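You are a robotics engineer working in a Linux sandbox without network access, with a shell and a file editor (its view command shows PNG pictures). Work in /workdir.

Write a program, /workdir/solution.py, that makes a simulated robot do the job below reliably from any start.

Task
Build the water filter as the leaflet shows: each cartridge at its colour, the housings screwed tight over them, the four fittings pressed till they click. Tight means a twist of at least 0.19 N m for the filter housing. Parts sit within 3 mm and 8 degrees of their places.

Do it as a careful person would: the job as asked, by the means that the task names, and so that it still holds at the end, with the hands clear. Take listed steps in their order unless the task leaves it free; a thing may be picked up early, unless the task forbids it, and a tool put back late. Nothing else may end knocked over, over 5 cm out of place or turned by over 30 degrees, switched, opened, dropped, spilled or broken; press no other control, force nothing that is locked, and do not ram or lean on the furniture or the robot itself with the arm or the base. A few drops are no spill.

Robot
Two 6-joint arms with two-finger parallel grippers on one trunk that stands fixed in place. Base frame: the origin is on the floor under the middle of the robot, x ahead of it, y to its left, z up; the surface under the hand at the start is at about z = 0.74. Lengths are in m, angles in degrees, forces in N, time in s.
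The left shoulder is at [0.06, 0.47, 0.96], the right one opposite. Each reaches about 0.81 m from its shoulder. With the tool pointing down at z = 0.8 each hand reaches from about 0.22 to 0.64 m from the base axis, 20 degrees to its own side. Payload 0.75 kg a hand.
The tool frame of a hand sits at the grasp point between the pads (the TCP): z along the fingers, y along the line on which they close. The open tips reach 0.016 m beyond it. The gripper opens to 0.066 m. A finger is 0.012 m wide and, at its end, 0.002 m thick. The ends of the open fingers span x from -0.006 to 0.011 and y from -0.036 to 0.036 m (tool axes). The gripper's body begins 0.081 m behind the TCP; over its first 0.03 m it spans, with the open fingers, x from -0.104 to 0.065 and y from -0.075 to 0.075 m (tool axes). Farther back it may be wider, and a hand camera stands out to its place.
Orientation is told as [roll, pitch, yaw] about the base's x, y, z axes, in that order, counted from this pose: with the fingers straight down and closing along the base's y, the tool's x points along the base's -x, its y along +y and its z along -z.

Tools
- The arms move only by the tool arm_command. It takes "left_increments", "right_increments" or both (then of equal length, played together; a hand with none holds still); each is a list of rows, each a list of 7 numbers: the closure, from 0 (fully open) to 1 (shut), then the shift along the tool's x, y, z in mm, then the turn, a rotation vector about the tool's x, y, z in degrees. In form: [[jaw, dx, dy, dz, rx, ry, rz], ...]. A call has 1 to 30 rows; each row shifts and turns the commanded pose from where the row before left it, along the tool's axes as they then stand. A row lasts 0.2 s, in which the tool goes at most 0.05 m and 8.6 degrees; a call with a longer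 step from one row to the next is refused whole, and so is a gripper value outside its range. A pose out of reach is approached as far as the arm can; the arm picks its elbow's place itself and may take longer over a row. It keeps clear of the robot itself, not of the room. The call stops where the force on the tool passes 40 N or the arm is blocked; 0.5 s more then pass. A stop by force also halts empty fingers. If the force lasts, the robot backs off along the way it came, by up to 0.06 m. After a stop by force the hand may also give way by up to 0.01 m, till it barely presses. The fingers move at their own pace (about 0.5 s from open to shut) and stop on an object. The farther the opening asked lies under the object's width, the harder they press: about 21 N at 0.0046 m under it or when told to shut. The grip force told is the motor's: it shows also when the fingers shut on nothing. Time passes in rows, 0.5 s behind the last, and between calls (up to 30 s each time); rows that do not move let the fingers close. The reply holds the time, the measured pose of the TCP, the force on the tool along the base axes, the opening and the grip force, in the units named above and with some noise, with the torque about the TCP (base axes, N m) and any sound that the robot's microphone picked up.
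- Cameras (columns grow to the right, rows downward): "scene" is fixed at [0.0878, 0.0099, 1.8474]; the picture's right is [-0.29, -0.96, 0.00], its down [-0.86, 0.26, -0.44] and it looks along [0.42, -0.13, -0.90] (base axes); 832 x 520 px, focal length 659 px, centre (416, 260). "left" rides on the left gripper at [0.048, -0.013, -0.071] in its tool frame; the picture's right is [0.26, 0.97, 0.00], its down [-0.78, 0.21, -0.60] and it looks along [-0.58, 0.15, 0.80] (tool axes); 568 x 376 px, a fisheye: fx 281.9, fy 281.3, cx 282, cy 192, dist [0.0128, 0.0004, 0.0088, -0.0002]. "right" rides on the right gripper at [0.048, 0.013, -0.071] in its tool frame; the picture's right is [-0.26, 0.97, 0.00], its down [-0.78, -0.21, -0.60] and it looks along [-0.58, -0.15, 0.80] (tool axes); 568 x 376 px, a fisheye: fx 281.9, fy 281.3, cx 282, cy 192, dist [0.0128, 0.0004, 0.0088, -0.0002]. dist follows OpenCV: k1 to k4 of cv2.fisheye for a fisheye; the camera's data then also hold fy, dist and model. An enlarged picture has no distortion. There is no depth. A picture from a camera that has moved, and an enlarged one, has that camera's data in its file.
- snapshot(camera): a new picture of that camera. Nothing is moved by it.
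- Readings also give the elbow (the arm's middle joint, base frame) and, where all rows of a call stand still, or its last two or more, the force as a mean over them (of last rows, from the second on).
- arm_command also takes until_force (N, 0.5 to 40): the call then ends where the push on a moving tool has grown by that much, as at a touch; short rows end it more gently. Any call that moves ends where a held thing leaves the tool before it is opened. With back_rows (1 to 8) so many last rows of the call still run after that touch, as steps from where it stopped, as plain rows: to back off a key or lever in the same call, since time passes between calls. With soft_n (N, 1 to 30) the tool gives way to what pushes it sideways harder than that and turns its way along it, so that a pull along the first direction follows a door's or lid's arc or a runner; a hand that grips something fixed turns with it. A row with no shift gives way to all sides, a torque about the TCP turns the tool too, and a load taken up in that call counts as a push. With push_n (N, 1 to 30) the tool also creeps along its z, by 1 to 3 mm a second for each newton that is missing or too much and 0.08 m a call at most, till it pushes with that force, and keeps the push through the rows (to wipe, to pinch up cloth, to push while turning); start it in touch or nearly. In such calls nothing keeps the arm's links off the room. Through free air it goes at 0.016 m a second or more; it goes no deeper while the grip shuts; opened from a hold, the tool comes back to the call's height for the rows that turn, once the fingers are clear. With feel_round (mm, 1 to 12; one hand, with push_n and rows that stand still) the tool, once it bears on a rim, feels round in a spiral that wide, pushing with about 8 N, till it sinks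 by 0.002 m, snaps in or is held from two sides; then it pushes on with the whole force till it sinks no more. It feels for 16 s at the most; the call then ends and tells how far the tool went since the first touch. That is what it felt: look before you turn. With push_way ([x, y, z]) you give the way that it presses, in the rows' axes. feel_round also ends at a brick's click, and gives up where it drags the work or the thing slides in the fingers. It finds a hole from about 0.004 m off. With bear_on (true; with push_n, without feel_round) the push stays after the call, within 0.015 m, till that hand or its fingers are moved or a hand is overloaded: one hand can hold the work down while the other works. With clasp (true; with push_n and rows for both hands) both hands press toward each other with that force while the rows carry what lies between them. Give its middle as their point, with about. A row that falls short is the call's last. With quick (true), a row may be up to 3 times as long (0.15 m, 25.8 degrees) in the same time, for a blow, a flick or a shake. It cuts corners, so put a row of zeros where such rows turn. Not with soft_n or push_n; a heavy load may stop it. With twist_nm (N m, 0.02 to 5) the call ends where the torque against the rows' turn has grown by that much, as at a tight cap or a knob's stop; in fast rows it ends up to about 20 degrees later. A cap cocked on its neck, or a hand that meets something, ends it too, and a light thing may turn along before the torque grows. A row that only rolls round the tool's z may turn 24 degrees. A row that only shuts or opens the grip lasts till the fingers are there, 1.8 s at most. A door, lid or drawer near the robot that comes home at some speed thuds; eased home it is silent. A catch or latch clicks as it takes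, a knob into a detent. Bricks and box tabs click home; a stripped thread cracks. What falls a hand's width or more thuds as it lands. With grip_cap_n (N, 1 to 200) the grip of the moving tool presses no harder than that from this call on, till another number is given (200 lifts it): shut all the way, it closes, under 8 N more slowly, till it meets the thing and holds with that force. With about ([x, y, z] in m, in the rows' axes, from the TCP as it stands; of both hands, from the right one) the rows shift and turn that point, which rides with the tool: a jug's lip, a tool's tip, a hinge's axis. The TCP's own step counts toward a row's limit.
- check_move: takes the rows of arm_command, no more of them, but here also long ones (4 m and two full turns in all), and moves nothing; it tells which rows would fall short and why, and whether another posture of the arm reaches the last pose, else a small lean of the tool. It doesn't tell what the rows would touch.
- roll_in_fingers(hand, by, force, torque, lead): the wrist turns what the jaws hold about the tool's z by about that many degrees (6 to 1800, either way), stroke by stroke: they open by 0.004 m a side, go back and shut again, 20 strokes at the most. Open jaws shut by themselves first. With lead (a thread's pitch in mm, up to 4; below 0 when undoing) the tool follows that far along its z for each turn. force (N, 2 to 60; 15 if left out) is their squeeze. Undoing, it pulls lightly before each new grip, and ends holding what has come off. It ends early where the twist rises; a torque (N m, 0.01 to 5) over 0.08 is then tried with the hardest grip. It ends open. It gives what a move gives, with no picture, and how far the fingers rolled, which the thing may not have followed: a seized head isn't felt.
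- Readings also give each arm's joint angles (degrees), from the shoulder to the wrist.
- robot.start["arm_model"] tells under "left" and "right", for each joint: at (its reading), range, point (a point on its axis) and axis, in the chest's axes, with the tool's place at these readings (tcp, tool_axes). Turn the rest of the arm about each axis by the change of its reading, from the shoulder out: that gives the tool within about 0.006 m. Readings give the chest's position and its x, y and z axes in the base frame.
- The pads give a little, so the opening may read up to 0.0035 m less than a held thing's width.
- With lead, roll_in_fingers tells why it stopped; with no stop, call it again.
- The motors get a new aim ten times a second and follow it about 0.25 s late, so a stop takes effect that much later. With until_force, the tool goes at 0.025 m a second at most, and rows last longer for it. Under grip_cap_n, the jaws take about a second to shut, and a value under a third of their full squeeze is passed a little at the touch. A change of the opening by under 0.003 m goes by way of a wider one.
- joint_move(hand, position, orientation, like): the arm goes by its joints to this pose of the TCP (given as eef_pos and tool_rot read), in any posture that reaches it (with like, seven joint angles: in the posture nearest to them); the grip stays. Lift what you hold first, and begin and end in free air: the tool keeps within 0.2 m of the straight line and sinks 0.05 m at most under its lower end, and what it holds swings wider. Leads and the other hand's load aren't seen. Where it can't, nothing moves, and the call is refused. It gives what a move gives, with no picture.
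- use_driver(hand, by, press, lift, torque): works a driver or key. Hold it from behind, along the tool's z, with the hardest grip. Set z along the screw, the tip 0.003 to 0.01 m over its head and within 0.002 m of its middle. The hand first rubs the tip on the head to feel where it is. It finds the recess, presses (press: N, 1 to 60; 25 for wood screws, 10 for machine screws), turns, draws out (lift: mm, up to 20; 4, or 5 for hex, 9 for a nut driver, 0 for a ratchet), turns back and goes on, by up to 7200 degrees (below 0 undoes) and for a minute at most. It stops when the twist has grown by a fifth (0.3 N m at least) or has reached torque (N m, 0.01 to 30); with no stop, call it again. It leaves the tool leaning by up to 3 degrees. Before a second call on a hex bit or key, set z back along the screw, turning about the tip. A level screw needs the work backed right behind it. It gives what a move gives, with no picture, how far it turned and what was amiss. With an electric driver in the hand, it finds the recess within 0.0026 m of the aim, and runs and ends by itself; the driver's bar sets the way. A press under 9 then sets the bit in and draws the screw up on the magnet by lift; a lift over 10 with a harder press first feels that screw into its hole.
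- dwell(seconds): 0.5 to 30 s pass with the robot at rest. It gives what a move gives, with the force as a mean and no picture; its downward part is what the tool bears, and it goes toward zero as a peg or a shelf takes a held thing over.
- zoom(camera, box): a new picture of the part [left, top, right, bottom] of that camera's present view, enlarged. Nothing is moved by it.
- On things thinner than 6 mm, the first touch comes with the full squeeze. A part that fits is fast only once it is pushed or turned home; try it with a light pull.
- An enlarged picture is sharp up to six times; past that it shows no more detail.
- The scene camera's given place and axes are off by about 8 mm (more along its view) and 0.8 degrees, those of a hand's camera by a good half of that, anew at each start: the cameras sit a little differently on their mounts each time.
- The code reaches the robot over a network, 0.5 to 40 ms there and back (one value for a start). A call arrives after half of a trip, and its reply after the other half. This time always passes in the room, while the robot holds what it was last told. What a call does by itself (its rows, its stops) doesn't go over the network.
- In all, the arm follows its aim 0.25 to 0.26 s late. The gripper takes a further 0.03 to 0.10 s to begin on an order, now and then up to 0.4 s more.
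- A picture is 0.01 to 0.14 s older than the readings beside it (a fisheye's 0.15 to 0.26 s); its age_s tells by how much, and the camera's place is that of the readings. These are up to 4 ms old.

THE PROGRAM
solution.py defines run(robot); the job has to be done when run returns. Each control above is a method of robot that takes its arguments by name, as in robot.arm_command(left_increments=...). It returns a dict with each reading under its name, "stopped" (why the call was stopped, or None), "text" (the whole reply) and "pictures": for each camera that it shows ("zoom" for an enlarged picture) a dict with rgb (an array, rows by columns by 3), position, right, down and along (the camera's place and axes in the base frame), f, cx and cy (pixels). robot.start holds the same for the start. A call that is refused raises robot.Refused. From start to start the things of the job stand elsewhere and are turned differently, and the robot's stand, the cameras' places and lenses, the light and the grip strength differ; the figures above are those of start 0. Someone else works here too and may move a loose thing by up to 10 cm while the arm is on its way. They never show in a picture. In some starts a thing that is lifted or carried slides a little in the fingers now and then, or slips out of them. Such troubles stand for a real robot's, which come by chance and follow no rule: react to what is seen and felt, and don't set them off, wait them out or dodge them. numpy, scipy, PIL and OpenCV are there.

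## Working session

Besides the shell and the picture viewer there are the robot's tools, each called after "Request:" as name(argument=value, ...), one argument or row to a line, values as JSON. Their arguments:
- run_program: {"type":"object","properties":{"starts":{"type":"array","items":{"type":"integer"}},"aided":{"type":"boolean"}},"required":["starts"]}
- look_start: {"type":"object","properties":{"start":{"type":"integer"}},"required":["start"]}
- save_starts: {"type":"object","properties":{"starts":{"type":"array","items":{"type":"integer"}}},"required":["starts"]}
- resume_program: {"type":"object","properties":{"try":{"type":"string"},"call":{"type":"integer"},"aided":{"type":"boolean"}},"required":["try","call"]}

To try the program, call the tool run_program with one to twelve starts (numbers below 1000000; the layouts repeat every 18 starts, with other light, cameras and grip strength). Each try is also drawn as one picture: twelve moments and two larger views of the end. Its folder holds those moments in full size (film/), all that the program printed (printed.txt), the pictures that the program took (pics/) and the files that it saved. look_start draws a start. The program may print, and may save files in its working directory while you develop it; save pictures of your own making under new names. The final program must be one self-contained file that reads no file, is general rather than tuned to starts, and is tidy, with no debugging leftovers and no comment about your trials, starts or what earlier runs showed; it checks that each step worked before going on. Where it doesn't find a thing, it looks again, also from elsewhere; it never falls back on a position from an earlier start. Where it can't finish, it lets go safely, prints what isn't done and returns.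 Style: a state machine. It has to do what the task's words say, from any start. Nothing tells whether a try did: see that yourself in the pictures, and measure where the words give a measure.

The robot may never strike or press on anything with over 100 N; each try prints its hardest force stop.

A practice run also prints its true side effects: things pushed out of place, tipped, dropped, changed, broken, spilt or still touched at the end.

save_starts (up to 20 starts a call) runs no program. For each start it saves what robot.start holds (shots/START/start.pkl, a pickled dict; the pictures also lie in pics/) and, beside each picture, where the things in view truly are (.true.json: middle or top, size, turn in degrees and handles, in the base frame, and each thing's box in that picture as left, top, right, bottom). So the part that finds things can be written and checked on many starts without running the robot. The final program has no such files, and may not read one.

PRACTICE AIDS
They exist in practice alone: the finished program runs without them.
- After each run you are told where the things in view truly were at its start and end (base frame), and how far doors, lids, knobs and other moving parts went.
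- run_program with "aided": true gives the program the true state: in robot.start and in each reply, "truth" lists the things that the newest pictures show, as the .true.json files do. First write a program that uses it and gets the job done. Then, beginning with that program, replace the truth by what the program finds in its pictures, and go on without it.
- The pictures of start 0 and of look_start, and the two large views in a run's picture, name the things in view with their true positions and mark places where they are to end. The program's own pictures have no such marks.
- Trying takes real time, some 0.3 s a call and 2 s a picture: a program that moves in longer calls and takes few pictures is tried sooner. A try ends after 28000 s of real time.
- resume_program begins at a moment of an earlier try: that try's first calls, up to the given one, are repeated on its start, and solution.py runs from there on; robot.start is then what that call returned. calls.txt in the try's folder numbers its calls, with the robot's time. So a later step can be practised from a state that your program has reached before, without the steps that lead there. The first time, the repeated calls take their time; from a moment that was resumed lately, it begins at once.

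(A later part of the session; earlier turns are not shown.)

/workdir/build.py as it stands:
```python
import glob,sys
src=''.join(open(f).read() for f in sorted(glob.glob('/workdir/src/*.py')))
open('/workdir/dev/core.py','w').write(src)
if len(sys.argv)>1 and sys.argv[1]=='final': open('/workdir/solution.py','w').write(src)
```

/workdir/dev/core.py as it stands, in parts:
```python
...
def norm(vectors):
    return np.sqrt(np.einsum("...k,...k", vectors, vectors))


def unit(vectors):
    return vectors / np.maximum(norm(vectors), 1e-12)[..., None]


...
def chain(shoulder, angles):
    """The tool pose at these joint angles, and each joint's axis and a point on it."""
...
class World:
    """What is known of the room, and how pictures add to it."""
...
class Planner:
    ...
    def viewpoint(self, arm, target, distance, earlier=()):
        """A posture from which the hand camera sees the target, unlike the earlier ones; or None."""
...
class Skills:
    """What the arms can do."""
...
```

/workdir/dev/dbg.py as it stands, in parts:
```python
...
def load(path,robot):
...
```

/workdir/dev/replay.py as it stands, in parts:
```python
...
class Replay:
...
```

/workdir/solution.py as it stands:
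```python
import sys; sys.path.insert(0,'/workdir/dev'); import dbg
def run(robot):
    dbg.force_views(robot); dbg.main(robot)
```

```bash
cd /workdir; cat src/i_skills.py; cat dev/dbg.py
```

```text
# ------------------------------------------------------------------------------------ skills

NUDGED = [spread(0.5 * MM, 0.1 * MM, 0.05 * DEG, 0.2 * DEG), spread(7 * MM, 1 * MM, 0.3 * DEG, 3 * DEG),
          spread(15 * MM, 2 * MM, 1 * DEG, 8 * DEG)]
SLID = [np.diag([*np.array(slip) * MM, *np.array(swing) * DEG])          # in the fingers, about the pinch
        for slip, swing in (((0.8, 0.4, 0.8), (1, 2, 1)), ((5, 1, 5), (6, 10, 6)), ((7, 1, 7), (10, 35, 10)))]
LOOSE_THREAD = 930 * DEG        # so far a housing turns freely
WHOLE_THREAD = 1060 * DEG       # and about here it meets its seal
TIGHT = 0.37                    # N m, as read with the wrist's own friction; a leaning hand has more


class Setback(Exception):
    """Something did not work out; the job looks again and goes on from what it sees."""


def cube(centre, half):
    return centre + np.vstack([np.eye(3), -np.eye(3)]) * half


class Skills:
    """What the arms can do."""

    def __init__(self, world, planner):
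        self.world, self.planner = world, planner
        self.parkings = {arm: planner.parking(arm) for arm in world.arms}

    # -- getting about

    def go(self, arm, posture):
        """Takes the arm to a posture through free air."""
        if not arm.aim_known:
            arm.reset_aim()
        path = self.planner.route(arm, posture)
        if path is None:
            raise Setback("no free way for the arm")
        if not arm.follow(path, rest=1):
            raise Setback("the arm was stopped on its way")
        if np.abs(arm.angles - posture).max() > 8 * DEG:
            arm.command([], rest=5)
            if np.abs(arm.angles - posture).max() > 8 * DEG:
                arm.aim, arm.aim_known = arm.readings, False
                raise Setback("the arm did not arrive")

    def park(self, arm):
        """Takes the arm to its side, out of the scene camera's view."""
        if np.abs(arm.angles - self.parkings[arm]).max() > 0.2:
            self.go(arm, self.parkings[arm])
            arm.aim_known = False

    def nearest_arm(self, point):
        return min(self.world.arms, key=lambda arm: norm(point - arm.shoulder))

    def call(self, arm):
        """Makes room for this arm; the first time, it learns where its fingers and camera truly are."""
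        world = self.world
        for other in world.arms:
            if other is not arm:
                self.park(other)
        if arm.calibrated:
            return
        earlier = []
        for _ in range(3):
            posture = self.planner.viewpoint(arm, world.base.middle, 0.22, earlier)
            if posture is None:
                break
            earlier.append(posture)
            self.go(arm, posture)
            self.see_fingers(arm)
            view = arm.look(world.base.points)
            self.find_again(view, world.base, 3)
            world.take_white(view)
        arm.calibrated = True

    # -- looking

    def see_fingers(self, arm):
        view = arm.look(apply(arm.pose, [(0, 0.05, -0.02), (0, -0.05, -0.02), (0, 0, 0.03)]))
        self.world.track(view, self.world.fingers[arm], [spread(0)], Fitter(view, [(finger_edges(arm.gap), np.eye(4))], np.zeros(3)), 3)

    def find_again(self, view, thing, effort=1):
        """Measures the base or the board; returns whether enough of it is in view."""
        seen = self.world.track(view, thing, NUDGED, effort=effort)
        if seen is False:
            thing.known = False
            raise Setback(f"the {thing.kind.name} is not where it was")
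        return seen

    def aim_camera(self, point, distance):
        """Brings the nearer hand camera to bear on a point; returns its arm, or None."""
        arm = self.nearest_arm(point)
        self.call(arm)
        posture = self.planner.viewpoint(arm, point, distance, [arm.angles])
        if posture is not None:
            self.go(arm, posture)
            return arm
        return None

    def see_loose(self, arm, thing):
        world = self.world
        view = arm.look(cube(thing.middle, thing.radius + 0.02))
        doubts = [world.rest_doubt(thing, thing.pose, across, across / thing.radius) for across in (0.7 * MM, 6 * MM)]
        if world.track(view, thing, [0.4 * doubts[0], doubts[1]]) is False:
            thing.known = False
            world.mirages.append((thing.kind, thing.middle))
            raise Setback(f"the {thing.kind.name} is not where it was")

    def study(self, thing):
        """Takes a closer look at a loose part, from a new side."""
        arm = self.aim_camera(thing.middle, 0.13 + thing.radius)
        if arm is not None:
            self.see_loose(arm, thing)

    def check_hold(self, leg):
        arm, thing = leg.arm, leg.thing
        if arm.gap < 4 * MM:
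            arm.held, thing.known = None, False
            thing.pass_to(None)
            raise Setback(f"the {thing.kind.name} slipped out of the fingers")

    def see_held(self, leg, view):
        self.check_hold(leg)
        thing = leg.thing
        to_middle = twist_map(PINCH, apply(thing.local, thing.pivot), np.eye(3))
        return self.world.track(view, thing, [to_middle @ doubt for doubt in SLID], gain=0.08 if thing.kind.round else 0.025)

    def see_stop(self, leg):
        """Measures what is held against what it is to go on or in."""
        arm, stop = leg.arm, leg.stop
        view = arm.look(np.vstack([leg.thing.points, cube(stop.pose[:3, 3], 0.06 if stop.support else 0.0)]))
        if stop.support is not None and not self.find_again(view, stop.support):
            self.find_again(arm.look(stop.support.points), stop.support)
        return self.see_held(leg, view)

    def see_seated(self, arm, thing):
        view = arm.look(np.vstack([thing.points, cube(thing.pose[:3, 3], 0.06)]))
        self.find_again(view, self.world.base)
        return self.world.track(view, thing, (spread(1 * MM, tilt=2 * DEG), spread(5 * MM, tilt=8 * DEG)))

    # -- picking

    def take_hold(self, arm, tool, width, name):
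        """Comes down to the tool pose and shuts the fingers on something of this width."""
        arm.settle(raised(tool, 0.018), 3 * MM, PINCH, 1)
        arm.line(tool, 0.006)
        if apply(arm.pose, PINCH)[2] < apply(tool, PINCH)[2] + 4.5 * MM:
            arm.settle(tool, 1.5 * MM, PINCH, 2)
        if norm(apply(arm.pose, PINCH) - apply(tool, PINCH)) < 6 * MM:
            arm.grip(0)
            if abs(arm.gap + 1.5 * MM - width) < 4.5 * MM:
                return
        self.planner.barred.append((arm, tool))
        self.let_go(arm, width)
        raise Setback(f"the fingers missed the {name}")

    def let_go(self, arm, width):
        arm.grip(opening_for(width))
        arm.held = None
        arm.line(raised(arm.pose, HOVER), 0.012, rest=1)

    def pick(self, leg):
        arm, thing, planner = leg.arm, leg.thing, self.planner
        self.call(arm)
        arm.jaw = 1 - opening_for(leg.width) / OPEN
        height = HOVER if np.isfinite(planner.strain(arm, (thing.pose @ leg.grasp)[None], (HOVER,))) else 0.025
        try:
            self.go(arm, arm.solve(raised(thing.pose @ leg.grasp, height)))
        except Setback:
            planner.barred.append((arm, thing.pose @ leg.grasp))
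            raise
        for above in (height, 0.018):
            if above < height:
                arm.settle(raised(thing.pose @ leg.grasp, height), 5 * MM, PINCH, 1)
                arm.line(raised(thing.pose @ leg.grasp, above), 0.012, rest=1)
            self.see_loose(arm, thing)
            tool = thing.pose @ leg.grasp
            grazing, daring = raised(tool, GRAZE + 1 * MM)[None], planner.daring(thing)
            if planner.tool_costs(arm, grazing, leg.width, planner.obstacles(thing), 0.02, daring)[0] == np.inf:
                planner.awkward.append(thing)
                raise Setback(f"the {thing.kind.name} needs another grasp")
        leg.origin = Stop(None, thing.pose, 0.0)
        self.take_hold(arm, tool, leg.width, thing.kind.name)
        arm.held, planner.awkward = thing, [part for part in planner.awkward if part is not thing]
        thing.pass_to(arm)
        self.centre_in_hand(leg)
        arm.line(raised(arm.pose, height), 0.012, rest=1)
        if not self.see_held(leg, arm.look(thing.points)):
            planner.barred.append((arm, tool))

    @staticmethod
    def centre_in_hand(leg):
        """Shutting the fingers has pushed the part into line with them."""
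        thing, planned = leg.thing, inverse(leg.grasp)
        change = twist_between(thing.local, planned, PINCH) * (0, 1, 0, 0.7, 0, 0.7)
        thing.local = moved(thing.local, change, PINCH)
        thing.loosen(np.diag([0.7 * MM, 0.7 * MM, 0.7 * MM, 3 * DEG, 2.5 * DEG, 3 * DEG]))

    # -- putting

    def bring(self, leg):
        """Brings the held part over its stop and lines it up there."""
        arm, thing = leg.arm, leg.thing
        for height in (0.022, 0.022, 0.005) if leg.stop.depth else (0.022,):
            stop = self.planner.fit_stop(leg, [leg.stop])
            if stop is None:
                leg.failures += 2
                raise Setback(f"the {thing.kind.name} can't be put there as it is held")
            leg.stop = stop
            tool = raised(stop.pose, stop.depth + height) @ inverse(thing.local)
            distance, angle = gap_between(arm.pose, tool)
            if distance > 0.035 or angle > 12 * DEG:
                self.go(arm, arm.solve(tool))
            elif distance > 3 * MM or angle > 1.5 * DEG:
                arm.line(tool, 0.006, rest=1)
            else:
                continue
            self.see_stop(leg)

    @staticmethod
    def height_over(leg):
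        thing, stop = leg.thing, leg.stop
        return (inverse(stop.pose) @ thing.pose)[2, 3] if stop.support else thing.middle[2] - apply(stop.pose, thing.pivot)[2]

    def ease_in(self, leg):
        """Pushes lightly, giving way to the sides; returns whether the part sinks."""
        before = self.height_over(leg)
        for force in (5, 9):
            if force == 5 or self.height_over(leg) > min(before, leg.stop.depth) - 2.5 * MM:
                leg.arm.push(-UP * force, leg.thing.pose[:3, 3], rows=2)
        return self.height_over(leg) < before - 1.8 * MM

    def lower(self, leg, aside):
        """Lowers the part onto or into its stop; returns how far above its place it stays."""
        arm, thing, stop = leg.arm, leg.thing, leg.stop
        rest = stop.pose @ inverse(thing.local)
        arm.settle(shift(aside + UP * self.height_over(leg)) @ rest, (0.7 if stop.depth else 4) * MM, thing.local[:3, 3], 2)
        stages = [(stop.depth - 0.005, 0.003), (stop.depth - 0.011, 0.003), (0.008, 0.01), (-0.004, 0.004)]
        lag = (9 if thing.kind is HOUSING else 3) * MM      # so far the hand may trail with nothing in its way
        for height, step in stages if stop.depth else [(-0.003, 0.005)]:
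            if self.height_over(leg) > height + 1.5 * MM and not arm.clicked:
                arm.line(shift(aside + UP * height) @ rest, step, free=False)
                if stop.depth and self.height_over(leg) > max(height + lag, 5 * MM):
                    if not self.ease_in(leg):
                        break
                    aside = (thing.pose - stop.pose)[:3, 3] * (1, 1, 0)
                    aside = unit(aside) * min(norm(aside), 4.5 * MM)
        return self.height_over(leg)

    @staticmethod
    def likeliest(leg, contacts):
        """How far aside to aim, given the joint readings at which the part has met the rim of its place.

        A camera judges distance least well; the height of the contacts tells how it has erred.
        """
        arm, thing, stop = leg.arm, leg.thing, leg.stop
        if not contacts:
            return np.zeros(3)
        feet = np.array([(arm.tool_at(readings + arm.errors[:6]) @ thing.local - stop.pose)[:3, 3] for readings in contacts])
        capture = (1.5 if thing.kind in FITTING_SEATS else 3.5) * MM
        draws = np.random.default_rng(0).standard_normal((1200, 4))
        errors = 0.9 * capture * draws[:, :3] + 2.3 * MM * draws[:, 3:] * unit((thing.pose - arm.camera.pose)[:3, 3])
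        odds = np.exp(-0.5 * ((np.clip(np.median(feet[:, 2]) - stop.depth, -0.003, 0.003) - errors[:, 2]) / (1.5 * MM)) ** 2)
        odds *= np.prod(1 - 0.85 * np.exp(-(norm((errors[:, None] - feet)[..., :2]) / capture) ** 4), 1)
        return errors[np.argmax(np.exp(-(norm((errors[:, None] - errors)[..., :2]) / capture) ** 2) @ odds)] * (1, 1, 0)

    def put(self, leg):
        """Sets the held part in its stop, trying round it if need be, and keeps hold of it."""
        arm, thing, contacts = leg.arm, leg.thing, []
        for attempt in range(16):
            if attempt % 4 == 0:
                self.bring(leg)
            height = self.lower(leg, self.likeliest(leg, contacts))
            self.check_hold(leg)
            if height < 6 * MM or (not leg.stop.depth and (height < 10 * MM or leg.failures > 4)):
                return
            if not leg.stop.depth:
                self.planner.uneven.append(thing.middle)
                arm.line(raised(arm.pose, 0.022), 0.006, rest=1)
                leg.failures += 2
                raise Setback(f"the place for the {thing.kind.name} is not free")
            contacts.append(arm.readings)
            arm.line(raised(arm.pose, max(leg.stop.depth - height, 0) + 0.006), 0.006, rest=1)
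            if attempt % 2 == 0:
                self.see_stop(leg)
        leg.failures += 1
        raise Setback(f"the {thing.kind.name} does not go in")

    def check_entered(self, leg):
        """A fitting that hasn't clicked may have swung round in the fingers instead of going in; then it is lifted off."""
        if leg.arm.clicked:
            return
        seen = self.see_stop(leg)
        upright = leg.thing.pose[:3, 2] @ leg.stop.pose[:3, 2] > np.cos(15 * DEG)
        if not leg.arm.clicked and (seen is False or not upright or self.height_over(leg) > leg.stop.depth - 3 * MM):
            leg.arm.line(raised(leg.arm.pose, 0.025), 0.006, rest=1)
            self.see_held(leg, leg.arm.look(leg.thing.points))
            raise Setback(f"the {leg.thing.kind.name} has missed its hole")

    def press(self, leg):
        """Presses straight down till it clicks, or the fingers slide down it."""
        self.check_entered(leg)
        for force in (6, 11, 17, 24):
            if not leg.arm.clicked and (force < 17 or self.height_over(leg) > -4 * MM):
                leg.arm.push(-UP * force, leg.thing.pose[:3, 3])
        self.check_entered(leg)

    def leave(self, leg):
        """Eases off, lets go of the part and draws back."""
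        arm, thing, base = leg.arm, leg.thing, self.world.base
        arm.push(-UP * 1.5, thing.pose[:3, 3] if leg.stop.depth else thing.middle, rows=2)
        thing.pass_to(base if leg.stop.support is base else None)
        self.let_go(arm, leg.width)

    # -- screwing

    def screw_tool(self, stroke, azimuth):
        return self.world.base.pose @ self.planner.screw_grasp(stroke.place, stroke.lean, azimuth)
< truncated lines 319-324 >
        """Brings the open fingers round the top of a housing."""
        arm = stroke.arm
        self.call(arm)
        arm.jaw = 0.0
        self.go(arm, arm.solve(raised(self.screw_tool(stroke, stroke.at), 0.035)))
        self.see_boss(stroke)
        arm.settle(raised(self.screw_tool(stroke, stroke.at), 0.035), 3 * MM, PINCH, 1)
        arm.line(self.screw_tool(stroke, stroke.at), 0.009)

    def swing(self, stroke, azimuth, **options):
        """Turns the hand about the housing's axis to this azimuth."""
        arm = stroke.arm
        azimuths = np.linspace(stroke.at, azimuth, int(abs(azimuth - stroke.at) / (7 * DEG)) + 2)
        postures = np.array([arm.solve(self.screw_tool(stroke, each)) for each in azimuths])
        if stroke.lean:
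            arrived = arm.follow(postures[1:], careful=True, **options)
        else:
            arrived = arm.roll(stroke.at - azimuth, **options)
        stroke.at = azimuth if arrived else azimuths[norm(postures - arm.angles).argmin()]
        return arrived

    def clasp(self, stroke):
        """Shuts the fingers where a stroke can begin; returns whether they have the housing."""
        arm = stroke.arm
        if not arm.aim_known:
            arm.reset_aim()
        if stroke.at - stroke.last < 15 * DEG:
            self.swing(stroke, stroke.first, rest=1)
            self.see_boss(stroke)
        arm.settle(self.screw_tool(stroke, stroke.at), 2 * MM, PINCH, 2)
        arm.grip(0)
        if abs(arm.gap / MM + 1 - HOUSING_WIDTH) > 4:
            self.let_go(arm, OPEN)
            return False
        return True

    def turn(self, stroke, turned, wary):
        """One stroke: brisk while the thread is loose, then by feel.  Returns the angle and whether the twist ended it.

        A leaning hand is stiff enough to turn the base along, so it soon stops to look at that.
        """
        arm, begin, torque, firm, brisk = stroke.arm, stroke.at, 0.0, False, False
        limit = (TIGHT + 0.2 * np.sin(stroke.lean)) * (0.8 if turned > WHOLE_THREAD + 150 * DEG else 1)
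        end = max(stroke.last, begin - max(WHOLE_THREAD - turned, 0) - 24 * DEG) if stroke.lean else stroke.last
        if not stroke.lean:
            arm.push(-UP * 3, arm.pose[:3, 3], rows=1)
        while stroke.at > end + 0.1 * DEG and not firm:
            so_far = turned + begin - stroke.at
            brisk = so_far < LOOSE_THREAD - 20 * DEG and not wary
            if brisk:
                arrived = self.swing(stroke, max(end, stroke.at + so_far - LOOSE_THREAD), twist_nm=0.7 if stroke.lean else 0.4)
            else:
                gently = so_far > WHOLE_THREAD - 10 * DEG or torque > limit / 2 or (wary and begin - stroke.at < 6 * DEG)
                arrived = self.swing(stroke, max(end, stroke.at - (4 if gently else 13) * DEG))
            torque = arm.twist(PINCH * (stroke.lean > 0))
            firm = not arrived or torque > limit
        arm.grip(OPEN)
        if firm or (stroke.lean and not brisk):
            self.see_boss(stroke)
        return begin - stroke.at, firm and (torque > limit or brisk)

    # -- sliding

    def see_hold(self, thing, hold):
        self.find_again(hold.arm.look(cube(apply(thing.pose @ hold.grasp, PINCH), 0.08)), thing)

    def slide(self, slide):
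        """Takes hold of the board or the base, and slides it."""
        thing, holding = slide.thing, []
        riders = self.world.riders()[1:] if thing.kind is BOARD else []
        arms = [hold.arm for hold in slide.holds]
        for arm in arms[::-1]:
            if len(arms) == 1 or not arm.calibrated:
                self.call(arm)
        try:
            for hold in slide.holds:
                hold.arm.jaw = 1 - opening_for(hold.width) / OPEN
                self.go(hold.arm, hold.arm.solve(raised(thing.pose @ hold.grasp, HOVER)))
                self.see_hold(thing, hold)
                hold.arm.settle(raised(thing.pose @ hold.grasp, HOVER), 5 * MM, PINCH, 1)
                self.take_hold(hold.arm, thing.pose @ hold.grasp, hold.width, thing.kind.name)
                holding.append(hold)
                if hold.width == HOUSING_WIDTH * MM:
                    hold.arm.grip(hold.width + 4 * MM)      # with play, so that the housing isn't turned
            goals = {arm: slide.motion @ arm.pose for arm in arms}
            count = int(gap_between(arms[0].pose, goals[arms[0]])[0] / 0.005) + 1
            drive({arm: arm.aims(arm.straight(goal, count), True) for arm, goal in goals.items()}, rest=2)
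            short = np.mean([apply(goal, PINCH) - apply(arm.pose, PINCH) for arm, goal in goals.items()], 0) * (1, 1, 0)
        finally:
            for hold in holding:
                hold.arm.push(UP * 0.1, apply(hold.arm.pose, PINCH), rows=1)
            for hold in holding:
                self.let_go(hold.arm, hold.width)
        for rider in riders:
            rider.pass_to(thing)
        thing.local = shift(-short) @ slide.motion @ thing.local
        thing.loosen(spread(2 * MM, 0.2 * MM, 0.1 * DEG, (0.5 if riders else 3) * DEG))
        try:
            for hold in slide.holds:
                self.see_hold(thing, hold)
        finally:
            for rider in riders:
                rider.pass_to(None)
"""dev hooks: logging, overlays, checkpoints. Nothing here goes into the final file."""
import sys,core,pickle,time,os,traceback,builtins
from core import *
import shapefit
np.set_printoptions(precision=1,suppress=True,linewidth=220)
S=dict(n=0,calls=0,job=None,t=0,f=None,last=None,verbose=False)
def log(*a,show=False):
    if S['f'] is None: S['f']=open('log.txt','a')
    print(f"[{S['calls']} t{S['t']:.0f}]",*a,file=S['f'],flush=True)
    if show or S['verbose']: builtins.print(f"[{S['calls']}]",*a)
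core.print=lambda *a: log(*a,show=not str(a[0]).startswith('Setback'))
class Rob:
    def __init__(s,r): s._r=r; s.start=r.start; s.Refused=r.Refused
    def __getattr__(s,k):
        f=getattr(s._r,k)
        def g(**kw):
            r=f(**kw); S['calls']+=1; S['t']=r.get('time_s') or S['t']
            if r.get('truth'): S['truth']=r['truth']; pickle.dump((S['calls'],r['truth']),open('truth.pkl','ab'))
            h=[l[:170] for l in r['text'].split('\n') if not l.startswith(('time_s','left_','right_','chest','stops so','stopped')) and 'joints allow' not in l] if k not in('zoom','snapshot') else []
            if h or r.get('stopped'): log('  !!',*h,(r.get('stopped') or '')[:110])
            return r
        return g
def wrap_(cls,name,before=None,after=None):
    f=getattr(cls,name)
    def g(self,*a,**k):
        if before: before(self,*a,**k)
        r=f(self,*a,**k)
        if after: after(r,self,*a,**k)
        return r
    g.__name__=name; setattr(cls,name,g)
def keep(r,self,*a,**k): S['last']=(self,r)
wrap_(Fitter,'refine',after=keep)
def m0(self,view,thing,*a,**k): S['last']=None; S['p0']=inverse(view.camera.pose)@thing.pose; S['c0']=view.camera.pose
def m1(r,self,view,thing,*a,**k):
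    if S['last'] is None: log('    see',thing.kind.name,r); return
    F,m=S['last']; tw=twist_between(S['c0']@S['p0'],m.pose,apply(m.pose,thing.pivot)); S['n']+=1
    log(f"    see#{S['n']}",thing.kind.name,bool(r),f'sup {m.support:.2f} n {m.count} st {m.strain:.1f}',tw[:3]/MM,tw[3:]/DEG)
    if view.camera is not self.camera or not r:
        try: cv2.imwrite(f"v{S['n']:03d}.jpg",shapefit.draw(F,m.pose,crop=False,size=568)[...,::-1],[1,80])
        except Exception as e: log('draw',e)
wrap_(World,'match',m0,m1)
def tr0(s,view,thing,*a,**k): S['n0']=S['n']; S['q0']=thing.pose
def tr1(r,s,view,thing,*a,**k):
    if r is None: log('    see',thing.kind.name,'None')
    elif S['n']-S['n0']>1 and r: log('    took',thing.kind.name,twist_between(S['q0'],thing.pose,thing.middle)/(MM,MM,MM,DEG,DEG,DEG))
wrap_(World,'track',tr0,tr1)
def line1(r,self,goal,*a,**k):
    t=twist_between(goal,self.pose,goal[:3,3]); log('   line z',round(goal[2,3],4),'err',t[:3]/MM,t[3:]/DEG,'F',self.reply[self.side+'_contact_force'])
wrap_(Arm,'line',after=line1)
def cmd1(r,s,aims,rest=0,**k):
    pickle.dump((S['calls'],s.side,s.aim,s.readings,S.get('prev'),rest,s.aim_known,s.reply[s.side+'_contact_force'],s.reply[s.side+'_wrist_torque'],s.held is not None,sys._getframe(2).f_code.co_name),open('cmd.pkl','ab'))
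wrap_(Arm,'command',lambda s,*a,**k:S.update(prev=(s.aim,s.readings)),cmd1)
def go1(r,self,arm,q):
    goal=arm.tool_at(q); t=twist_between(goal,arm.pose,goal[:3,3]); log('   go',arm.side,(q/DEG).round().astype(int),'err',t[:3]/MM,t[3:]/DEG)
wrap_(Skills,'go',after=go1)
wrap_(Arm,'grip',after=lambda r,s,o,**k: log('   grip',round(o,4),'gap',s.gap,s.reply[s.side+'_finger_force'],'F',s.reply[s.side+'_contact_force']))
def push1(r,s,force,*a,**k):
    th=s.held; log('   push',force,'F',s.reply[s.side+'_contact_force'],'' if th is None else (inverse(S['job'].world.base.pose)@th.pose)[:3,3]/MM)
wrap_(Arm,'push',after=push1)
wrap_(Skills,'lower',after=lambda r,s,leg,aside: log('  lower',leg.thing.kind.name,'->',round(r/MM,1),'aside',aside[:2]/MM,'off',(leg.thing.pose-leg.stop.pose)[:3,3]/MM,'sight',unit((leg.thing.pose-leg.arm.camera.pose)[:3,3])))
wrap_(Skills,'ease_in',before=lambda s,leg: S.update(h=s.height_over(leg)),after=lambda r,s,leg: log('   ease',r,round(S['h']/MM,1),round(s.height_over(leg)/MM,1)))
def seated(r,s,arm,th): log('  seated',th.kind.name,r,th.local[:3,3]/MM,'tilt %.1f yaw %.1f'%(np.degrees(np.arccos(min(th.local[2,2],1))),heading(th.local[:3,0])/DEG))
wrap_(Skills,'see_seated',after=seated)
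wrap_(World,'is_there',after=lambda r,s,v,th: r is False and log('    not there',th.kind.name,round(S['last'][1].support,2),S['last'][1].count))
wrap_(Skills,'span',before=lambda s,r: log('  stroke',r.arm.side,round(r.lean/DEG),round((r.first-r.last)/DEG)))
wrap_(Skills,'swing',after=lambda r,s,st,az,**k: log('   swing at %.0f twist %.2f'%(st.at/DEG,st.arm.twist(PINCH*(st.lean>0))),'F',st.arm.force,'err',(apply(st.arm.pose,PINCH)-apply(s.screw_tool(st,st.at),PINCH))/MM))
wrap_(Skills,'turn',after=lambda r,s,st,*a: log('  turn %.0f+%.0f'%(S['job'].step.turned/DEG,r[0]/DEG),r[1],'yaw %.1f'%(heading(s.world.base.pose[:,0])/DEG)))
def drv(aims,*a,f=core.drive,**k):
    r=f(aims,*a,**k)
    if len(aims)>1: log('   both',r,*[(s.pose[:3,3]/MM,s.force,s.gap) for s in aims])
    return r
core.drive=drv
def sld(r): return r and (r.thing.kind.name,round(float(r.move[0]),3),round(heading(r.motion[:,0])/DEG),[p.kind.name for p in r.blockers],round(float(r.cost),1))
wrap_(Mover,'most_useful',after=lambda r,s,*a: log('  useful',round(s.hardship(np.eye(4)),1),sld(r),r and round(s.hardship(r.motion),1)))
def places(r,w): log('  survey',*[f"{t.kind.name.split()[-1][:3]}{'' if t.known else '?'}({t.middle[0]*1e3:.0f},{t.middle[1]*1e3:.0f},{t.middle[2]*1e3:.0f};{np.degrees(np.arccos(np.clip(t.pose[2,2],-1,1))):.0f})" for t in w.things],'yaw %.0f'%(heading(w.base.pose[:,0])/DEG))
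wrap_(World,'survey',after=places)
def desc(leg):
    a=leg.thing.pose@leg.grasp; T=leg.stop.pose@leg.grasp; s=leg.stop.support
    return f"{leg.thing.kind.name} {leg.arm.side} w{leg.width/MM:.0f} {np.degrees(np.arccos(-a[2,2])):.0f}>{np.degrees(np.arccos(-T[2,2])):.0f} {'table' if s is None else s.kind.name} c{leg.cost:.1f}"
def save(job,state):
    W=job.world; rb=W.robot; W.robot=None; P=job.planner.grasps; job.planner.grasps=None
    for a in W.arms: a.robot=None
    class Pk(pickle.Pickler):
        def persistent_id(s,o):
            if isinstance(o,Kind): return ('k',o.name)
            if isinstance(o,np.ndarray) and o.ndim==3 and o.dtype==np.uint8: return ('z',o.shape)
    Pk(open(f"ck{S['calls']}.pkl",'wb')).dump((job,state,S['n']))
    W.robot=rb; job.planner.grasps=P
    for a in W.arms: a.robot=rb
def load(path,robot):
    kinds={k.name:k for k in vars(core).values() if isinstance(k,Kind)}
    class U(pickle.Unpickler):
        def persistent_load(s,p): return kinds[p[1]] if p[0]=='k' else np.zeros(p[1],np.uint8)
    job,state,S['n']=U(open(path,'rb')).load(); W=job.world; W.robot=robot; job.planner.grasps={k:Grasps(k) for k in GRIPS}
    for a in W.arms: a.robot=robot
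    for t in W.things: t.shape=t.kind.shape
    if not hasattr(job.planner,'awkward'): job.planner.awkward=[]
    S['calls']=int(path.split('ck')[-1][:-4]); return job,state
class Halt(BaseException): pass
def hook_states(until):
    for name in [n for n,f in vars(Job).items() if callable(f) and n in STATES]:
        def b(self,name=name):
            if until and not S.get('free') and until(self,name): raise Halt
            log(name.upper(),desc(self.leg) if name=='pick' else sld(self.slide) if name=='move_work' else ''); save(self,name)
        wrap_(Job,name,b)
STATES='scout look_round choose pick put screw tidy inspect move_work search set_down seat release'.split()
def force_fork():
    f=Job.plan
    def plan(self):
        W=self.world; due=self.due()
        if due and due[0].kind is STOPPER and not S.get('forked') and W.base.pose[2,2]<np.cos(0.6*DEG) and (W.base in self.slid or W.base.pose[0,0]<-.9) and self.slid:
            S['forked']=True; post=max(BOSSES[::2],key=lambda b:apply(W.base.pose,(b[0]*MM,0,0))[0])
            mo=moved(np.eye(4),np.eye(6)[5]*8*DEG,apply(W.base.pose,(-post[0]*MM,0,0))); self.slide=self.mover.turn_base(post,mo,W.parts)
            log('  FORK',sld(self.slide),W.base.pose[:2,3]/MM,heading(W.base.pose[:,0])/DEG,'to',(mo@W.base.pose)[:2,3]/MM)
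            if self.slide: return self.move_work
        return f(self)
    Job.plan=plan
def force_views(robot):
    p=robot.start['pictures']['scene']['position']; h=int(round(abs(p[0])*1e4))%3 if abs(p[1])<.5 else 2
    log('forced',['far parking','scout','nothing'][h],show=True)
    if h==0: Planner.parking=lambda s,arm: np.array((95*np.sign(arm.shoulder[1]),22,85,0,70,0))*DEG
    if h==1:
        f=World.find_work
        def g(s,view):
            S['fw']=S.get('fw',0)+1
            return False if S['fw']==1 else f(s,view)
        World.find_work=g
def ce0(s,leg): S['ce']=not leg.arm.clicked
def ce1(r,s,leg): S['ce'] and log('  entered',round(s.height_over(leg)/MM,1),'tilt',round(np.degrees(np.arccos(min(leg.thing.pose[:3,2]@leg.stop.pose[:3,2],1))),1),leg.arm.clicked)
wrap_(Skills,'check_entered',ce0,ce1)
def main(robot,ck=None,until=None,verbose=False,then=None):
    S['verbose']=verbose; R=Rob(robot); t=time.time(); c=time.process_time(); hook_states(until)
    try:
        if ck: job,state=load(ck,R); S['job']=job; job.run(getattr(job,state))
        else: job=S['job']=Job(R); job.run(job.look_round)
    except Halt:
        S['free']=True
        try:
            if then: S['job'].run(getattr(S['job'],then))
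        except Exception: log(traceback.format_exc()[-700:],show=True)
    except Exception: log(traceback.format_exc()[-700:],show=True)
    log(f"END t{S['t']:.0f} real {time.time()-t:.0f} cpu {time.process_time()-c:.0f}",''.join('x' if s.done else '.' for s in S['job'].steps),'setbacks',open('log.txt').read().count('Setback:'),show=True)
```

```bash
cd /workdir; sed -n '/def find_work/,/def refresh/p' src/g_world.py | head -120; cat dev/replay.py
```

```text
    def find_work(self, view):
        """Looks for the board and the base if need be; returns whether both are known."""
        return all([thing.known or self.find(view, thing) for thing in (self.board, self.base)])

    def survey(self):
        """Looks with the scene camera for everything whose place isn't known.  False: no board or no base."""
        view, anew = self.overview(), not (self.base.known and self.clothes.hulls)
        if not self.find_work(view):
            return False
        if anew:
            self.take_white(view)
            self.find_clothes(view)
        for thing in self.things:
            if not thing.known:
                self.find(view, thing)
        return True
"""Replays the first survey of a run from its recorded scene pictures."""
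from shapefit import *
import pickle,time,sys,json,glob
np.set_printoptions(precision=2,suppress=True,linewidth=200)
def pic(f):
    c=json.load(open(f)); c['rgb']=cv2.imread(f[:-4]+'png')[...,::-1].copy(); return c
class Replay:
    def __init__(s,run):
        d=f'/workdir/runs/{run}/pics/'; s.N=int(run.split('start')[1]); s.start=pickle.load(open(f'/workdir/shots/{s.N%18}/start.pkl','rb')); s.n=0
        s.L=s.start['pictures']['scene']=pic(d+'000_scene.json'); Z=[]
        for f in sorted(glob.glob(d+'*_zoom.json'),key=lambda f:int(f.split('/')[-1].split('_')[0])):
            if json.load(open(f))['position']!=s.L['position']: break
            Z.append(pic(f))
        s.M=dict(Z[0],rgb=np.vstack([np.hstack([Z[0]['rgb'],Z[1]['rgb']]),np.hstack([Z[2]['rgb'],Z[3]['rgb']])])); s.Z=sorted(Z[4:],key=lambda z:z['f'])
        for h,sg in (('left',1),('right',-1)):
            s.start[h+'_eef_pos']=[.06+.28*np.cos(70*DEG),sg*(.47+.28*np.sin(70*DEG)),1.06]; s.start[h+'_tool_rot']=[0,0,sg*70]
    def zoom(s,camera,box):
        s.n+=1; L=s.L; k=832/(box[2]-box[0]); c=dict(L,f=L['f']*k,cx=(L['cx']-box[0])*k,cy=(L['cy']-box[1])*k); out=None
        for src in [s.M]+(s.Z if k>2.1 else []):
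            r=c['f']/src['f']; A=np.array([[r,0,c['cx']-r*src['cx']+(r-1)/2],[0,r,c['cy']-r*src['cy']+(r-1)/2]])
            im=cv2.warpAffine(src['rgb'],A,(832,520),flags=cv2.INTER_CUBIC,borderMode=cv2.BORDER_REPLICATE); m=cv2.warpAffine(np.ones((src['rgb'].shape[:2]),np.uint8),A,(832,520),flags=cv2.INTER_NEAREST)>0
            if out is None: out=im
            else: out[m]=im[m]
        c['rgb']=out; return {'pictures':{'zoom':c}}
def truth(n):
    t=json.load(open(f'/workdir/shots/{n%18}/pics/000_scene.true.json')); return t if isinstance(t,list) else t['things']
def fix_of(W,T):
    tb=[t for t in T if t['name']=='filter base'][0]; return frame(rot_z(tb['yaw']*DEG),[*tb['centre'][:2],.7824])@inverse(W.base.pose)
if __name__=='__main__':
    from fake import check
    for run in sys.argv[1:]:
        R=Replay(run); W=World(R); t=time.time(); W.survey(); T=truth(R.N)
        print(run,f'{time.time()-t:.0f}s z{R.n}',check(W,T) if any(t['name']=='filter base' for t in T) else [t.kind.name for t in W.things if not t.known],flush=True)
        if os.environ.get('SAVE'): pickle.dump(([(th.known,th.pose) for th in W.things],W.clothes),open(f'/workdir/dev/w{R.N%18}.pkl','wb'))
```

```bash
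mkdir -p /tmp/w && cd /tmp/w && cat > sc.py <<'EOF'
import sys; sys.path.insert(0,'/workdir/dev')
from replay import *
import builtins
R=Replay('028_start162'); W=World(R); P=Planner(W); K=Skills(W,P)
for arm in W.arms:
    arm.readings=K.parkings[arm]-arm.errors[:6]
spot=np.array([0.48,-0.15,TABLE])
for d in (0.22,0.26,0.30,0.36):
  for arm in W.arms:
    for early in ([],[arm.angles]):
        q=P.viewpoint(arm,spot,d,early)
        if q is None: builtins.print(d,arm.side,None); continue
        T=chain(arm.shoulder,q)[0]; eye=(T@arm.camera.local)[:3,3]; r=unit(spot-eye)
        builtins.print(d,arm.side,len(early),(q/DEG).round(),'eye',eye,'dist %.2f elev %.0f'%(norm(spot-eye),np.degrees(np.arcsin(-r[2]))))
EOF
python3 sc.py; python3 - <<'EOF'
import json,glob
for n in range(18):
    t=json.load(open(f'/workdir/shots/{n}/pics/000_scene.true.json')); t=t if isinstance(t,list) else t['things']
    print(n,[(x['name'],[round(v,2) for v in x['centre'][:2]]) for x in t if x['name'] in('filter base',) or 'board' in x['name']])
EOF
```

```text
0.22 right 0 [ -9.   4. 108.  -8.  52.  25.] eye [ 0.37 -0.14  0.93] dist 0.22 elev 59
0.22 right 1 [-4. 45. 42.  1. 75. -4.] eye [ 0.38 -0.2   0.93] dist 0.22 elev 59
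0.22 left 0 [-35.  35.  61. -16.  92. -64.] eye [ 0.49 -0.09  0.95] dist 0.22 elev 74
0.22 left 1 [-35.  35.  61. -16.  92. -64.] eye [ 0.49 -0.09  0.95] dist 0.22 elev 74
0.26 right 0 [-10.  -2. 108.  -7.  57.  23.] eye [ 0.35 -0.14  0.96] dist 0.26 elev 59
0.26 right 1 [-5. 40. 45.  2. 77. -6.] eye [ 0.36 -0.21  0.96] dist 0.26 elev 59
0.26 left 0 [-34.  33.  57. -16.  98. -65.] eye [ 0.49 -0.08  0.99] dist 0.26 elev 74
0.26 left 1 [-34.  33.  57. -16.  98. -65.] eye [ 0.49 -0.08  0.99] dist 0.26 elev 74
0.3 right 0 [-16.  20.  81.   0.  79.  14.] eye [ 0.4  -0.19  1.03] dist 0.30 elev 73
0.3 right 1 [-20. -23. 132.   0.  71.  40.] eye [ 0.39 -0.14  1.03] dist 0.30 elev 73
0.3 left 0 [-33.  32.  51. -17. 105. -66.] eye [ 0.49 -0.07  1.03] dist 0.30 elev 74
0.3 left 1 [-33.  32.  51. -17. 105. -66.] eye [ 0.49 -0.07  1.03] dist 0.30 elev 74
0.36 right 0 [-36.  -1. 118.   7.  80.  21.] eye [ 0.43 -0.23  1.09] dist 0.36 elev 74
0.36 right 1 [-9. 30. 45.  3. 87. -8.] eye [ 0.32 -0.24  1.05] dist 0.36 elev 59
0.36 left 0 [-51.  20.  54.   0. 107. -81.] eye [ 0.4  -0.11  1.09] dist 0.36 elev 75
0.36 left 1 [-51.  20.  54.   0. 107. -81.] eye [ 0.4  -0.11  1.09] dist 0.36 elev 75
0 [('filter base', [0.42, -0.11]), ('water filter parts board', [0.48, -0.12])]
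1 [('filter base', [0.42, -0.17]), ('water filter parts board', [0.53, -0.17])]
2 [('filter base', [0.59, -0.22]), ('water filter parts board', [0.48, -0.22])]
3 [('filter base', [0.59, -0.02]), ('water filter parts board', [0.48, -0.07])]
4 [('filter base', [0.4, -0.22]), ('water filter parts board', [0.43, -0.17])]
5 [('filter base', [0.49, -0.07]), ('water filter parts board', [0.53, -0.07])]
6 [('filter base', [0.54, -0.12]), ('water filter parts board', [0.43, -0.17])]
7 [('filter base', [0.59, -0.08]), ('water filter parts board', [0.48, -0.07])]
8 [('filter base', [0.53, -0.12]), ('water filter parts board', [0.48, -0.12])]
9 [('filter base', [0.59, -0.09]), ('water filter parts board', [0.47, -0.12])]
10 [('filter base', [0.47, -0.17]), ('water filter parts board', [0.43, -0.17])]
11 [('filter base', [0.44, -0.18]), ('water filter parts board', [0.48, -0.12])]
12 [('filter base', [0.45, -0.15]), ('water filter parts board', [0.48, -0.12])]
13 [('filter base', [0.53, -0.06]), ('water filter parts board', [0.48, -0.12])]
14 [('filter base', [0.57, -0.07]), ('water filter parts board', [0.53, -0.07])]
15 [('filter base', [0.49, -0.12]), ('water filter parts board', [0.42, -0.17])]
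16 [('filter base', [0.38, -0.23])]
17 [('filter base', [0.53, -0.07]), ('water filter parts board', [0.48, -0.07])]
```

```bash
cd /workdir; python3 build.py; rm -rf dev/src_029; cp -r src dev/src_029
```

```text
(no output)
```

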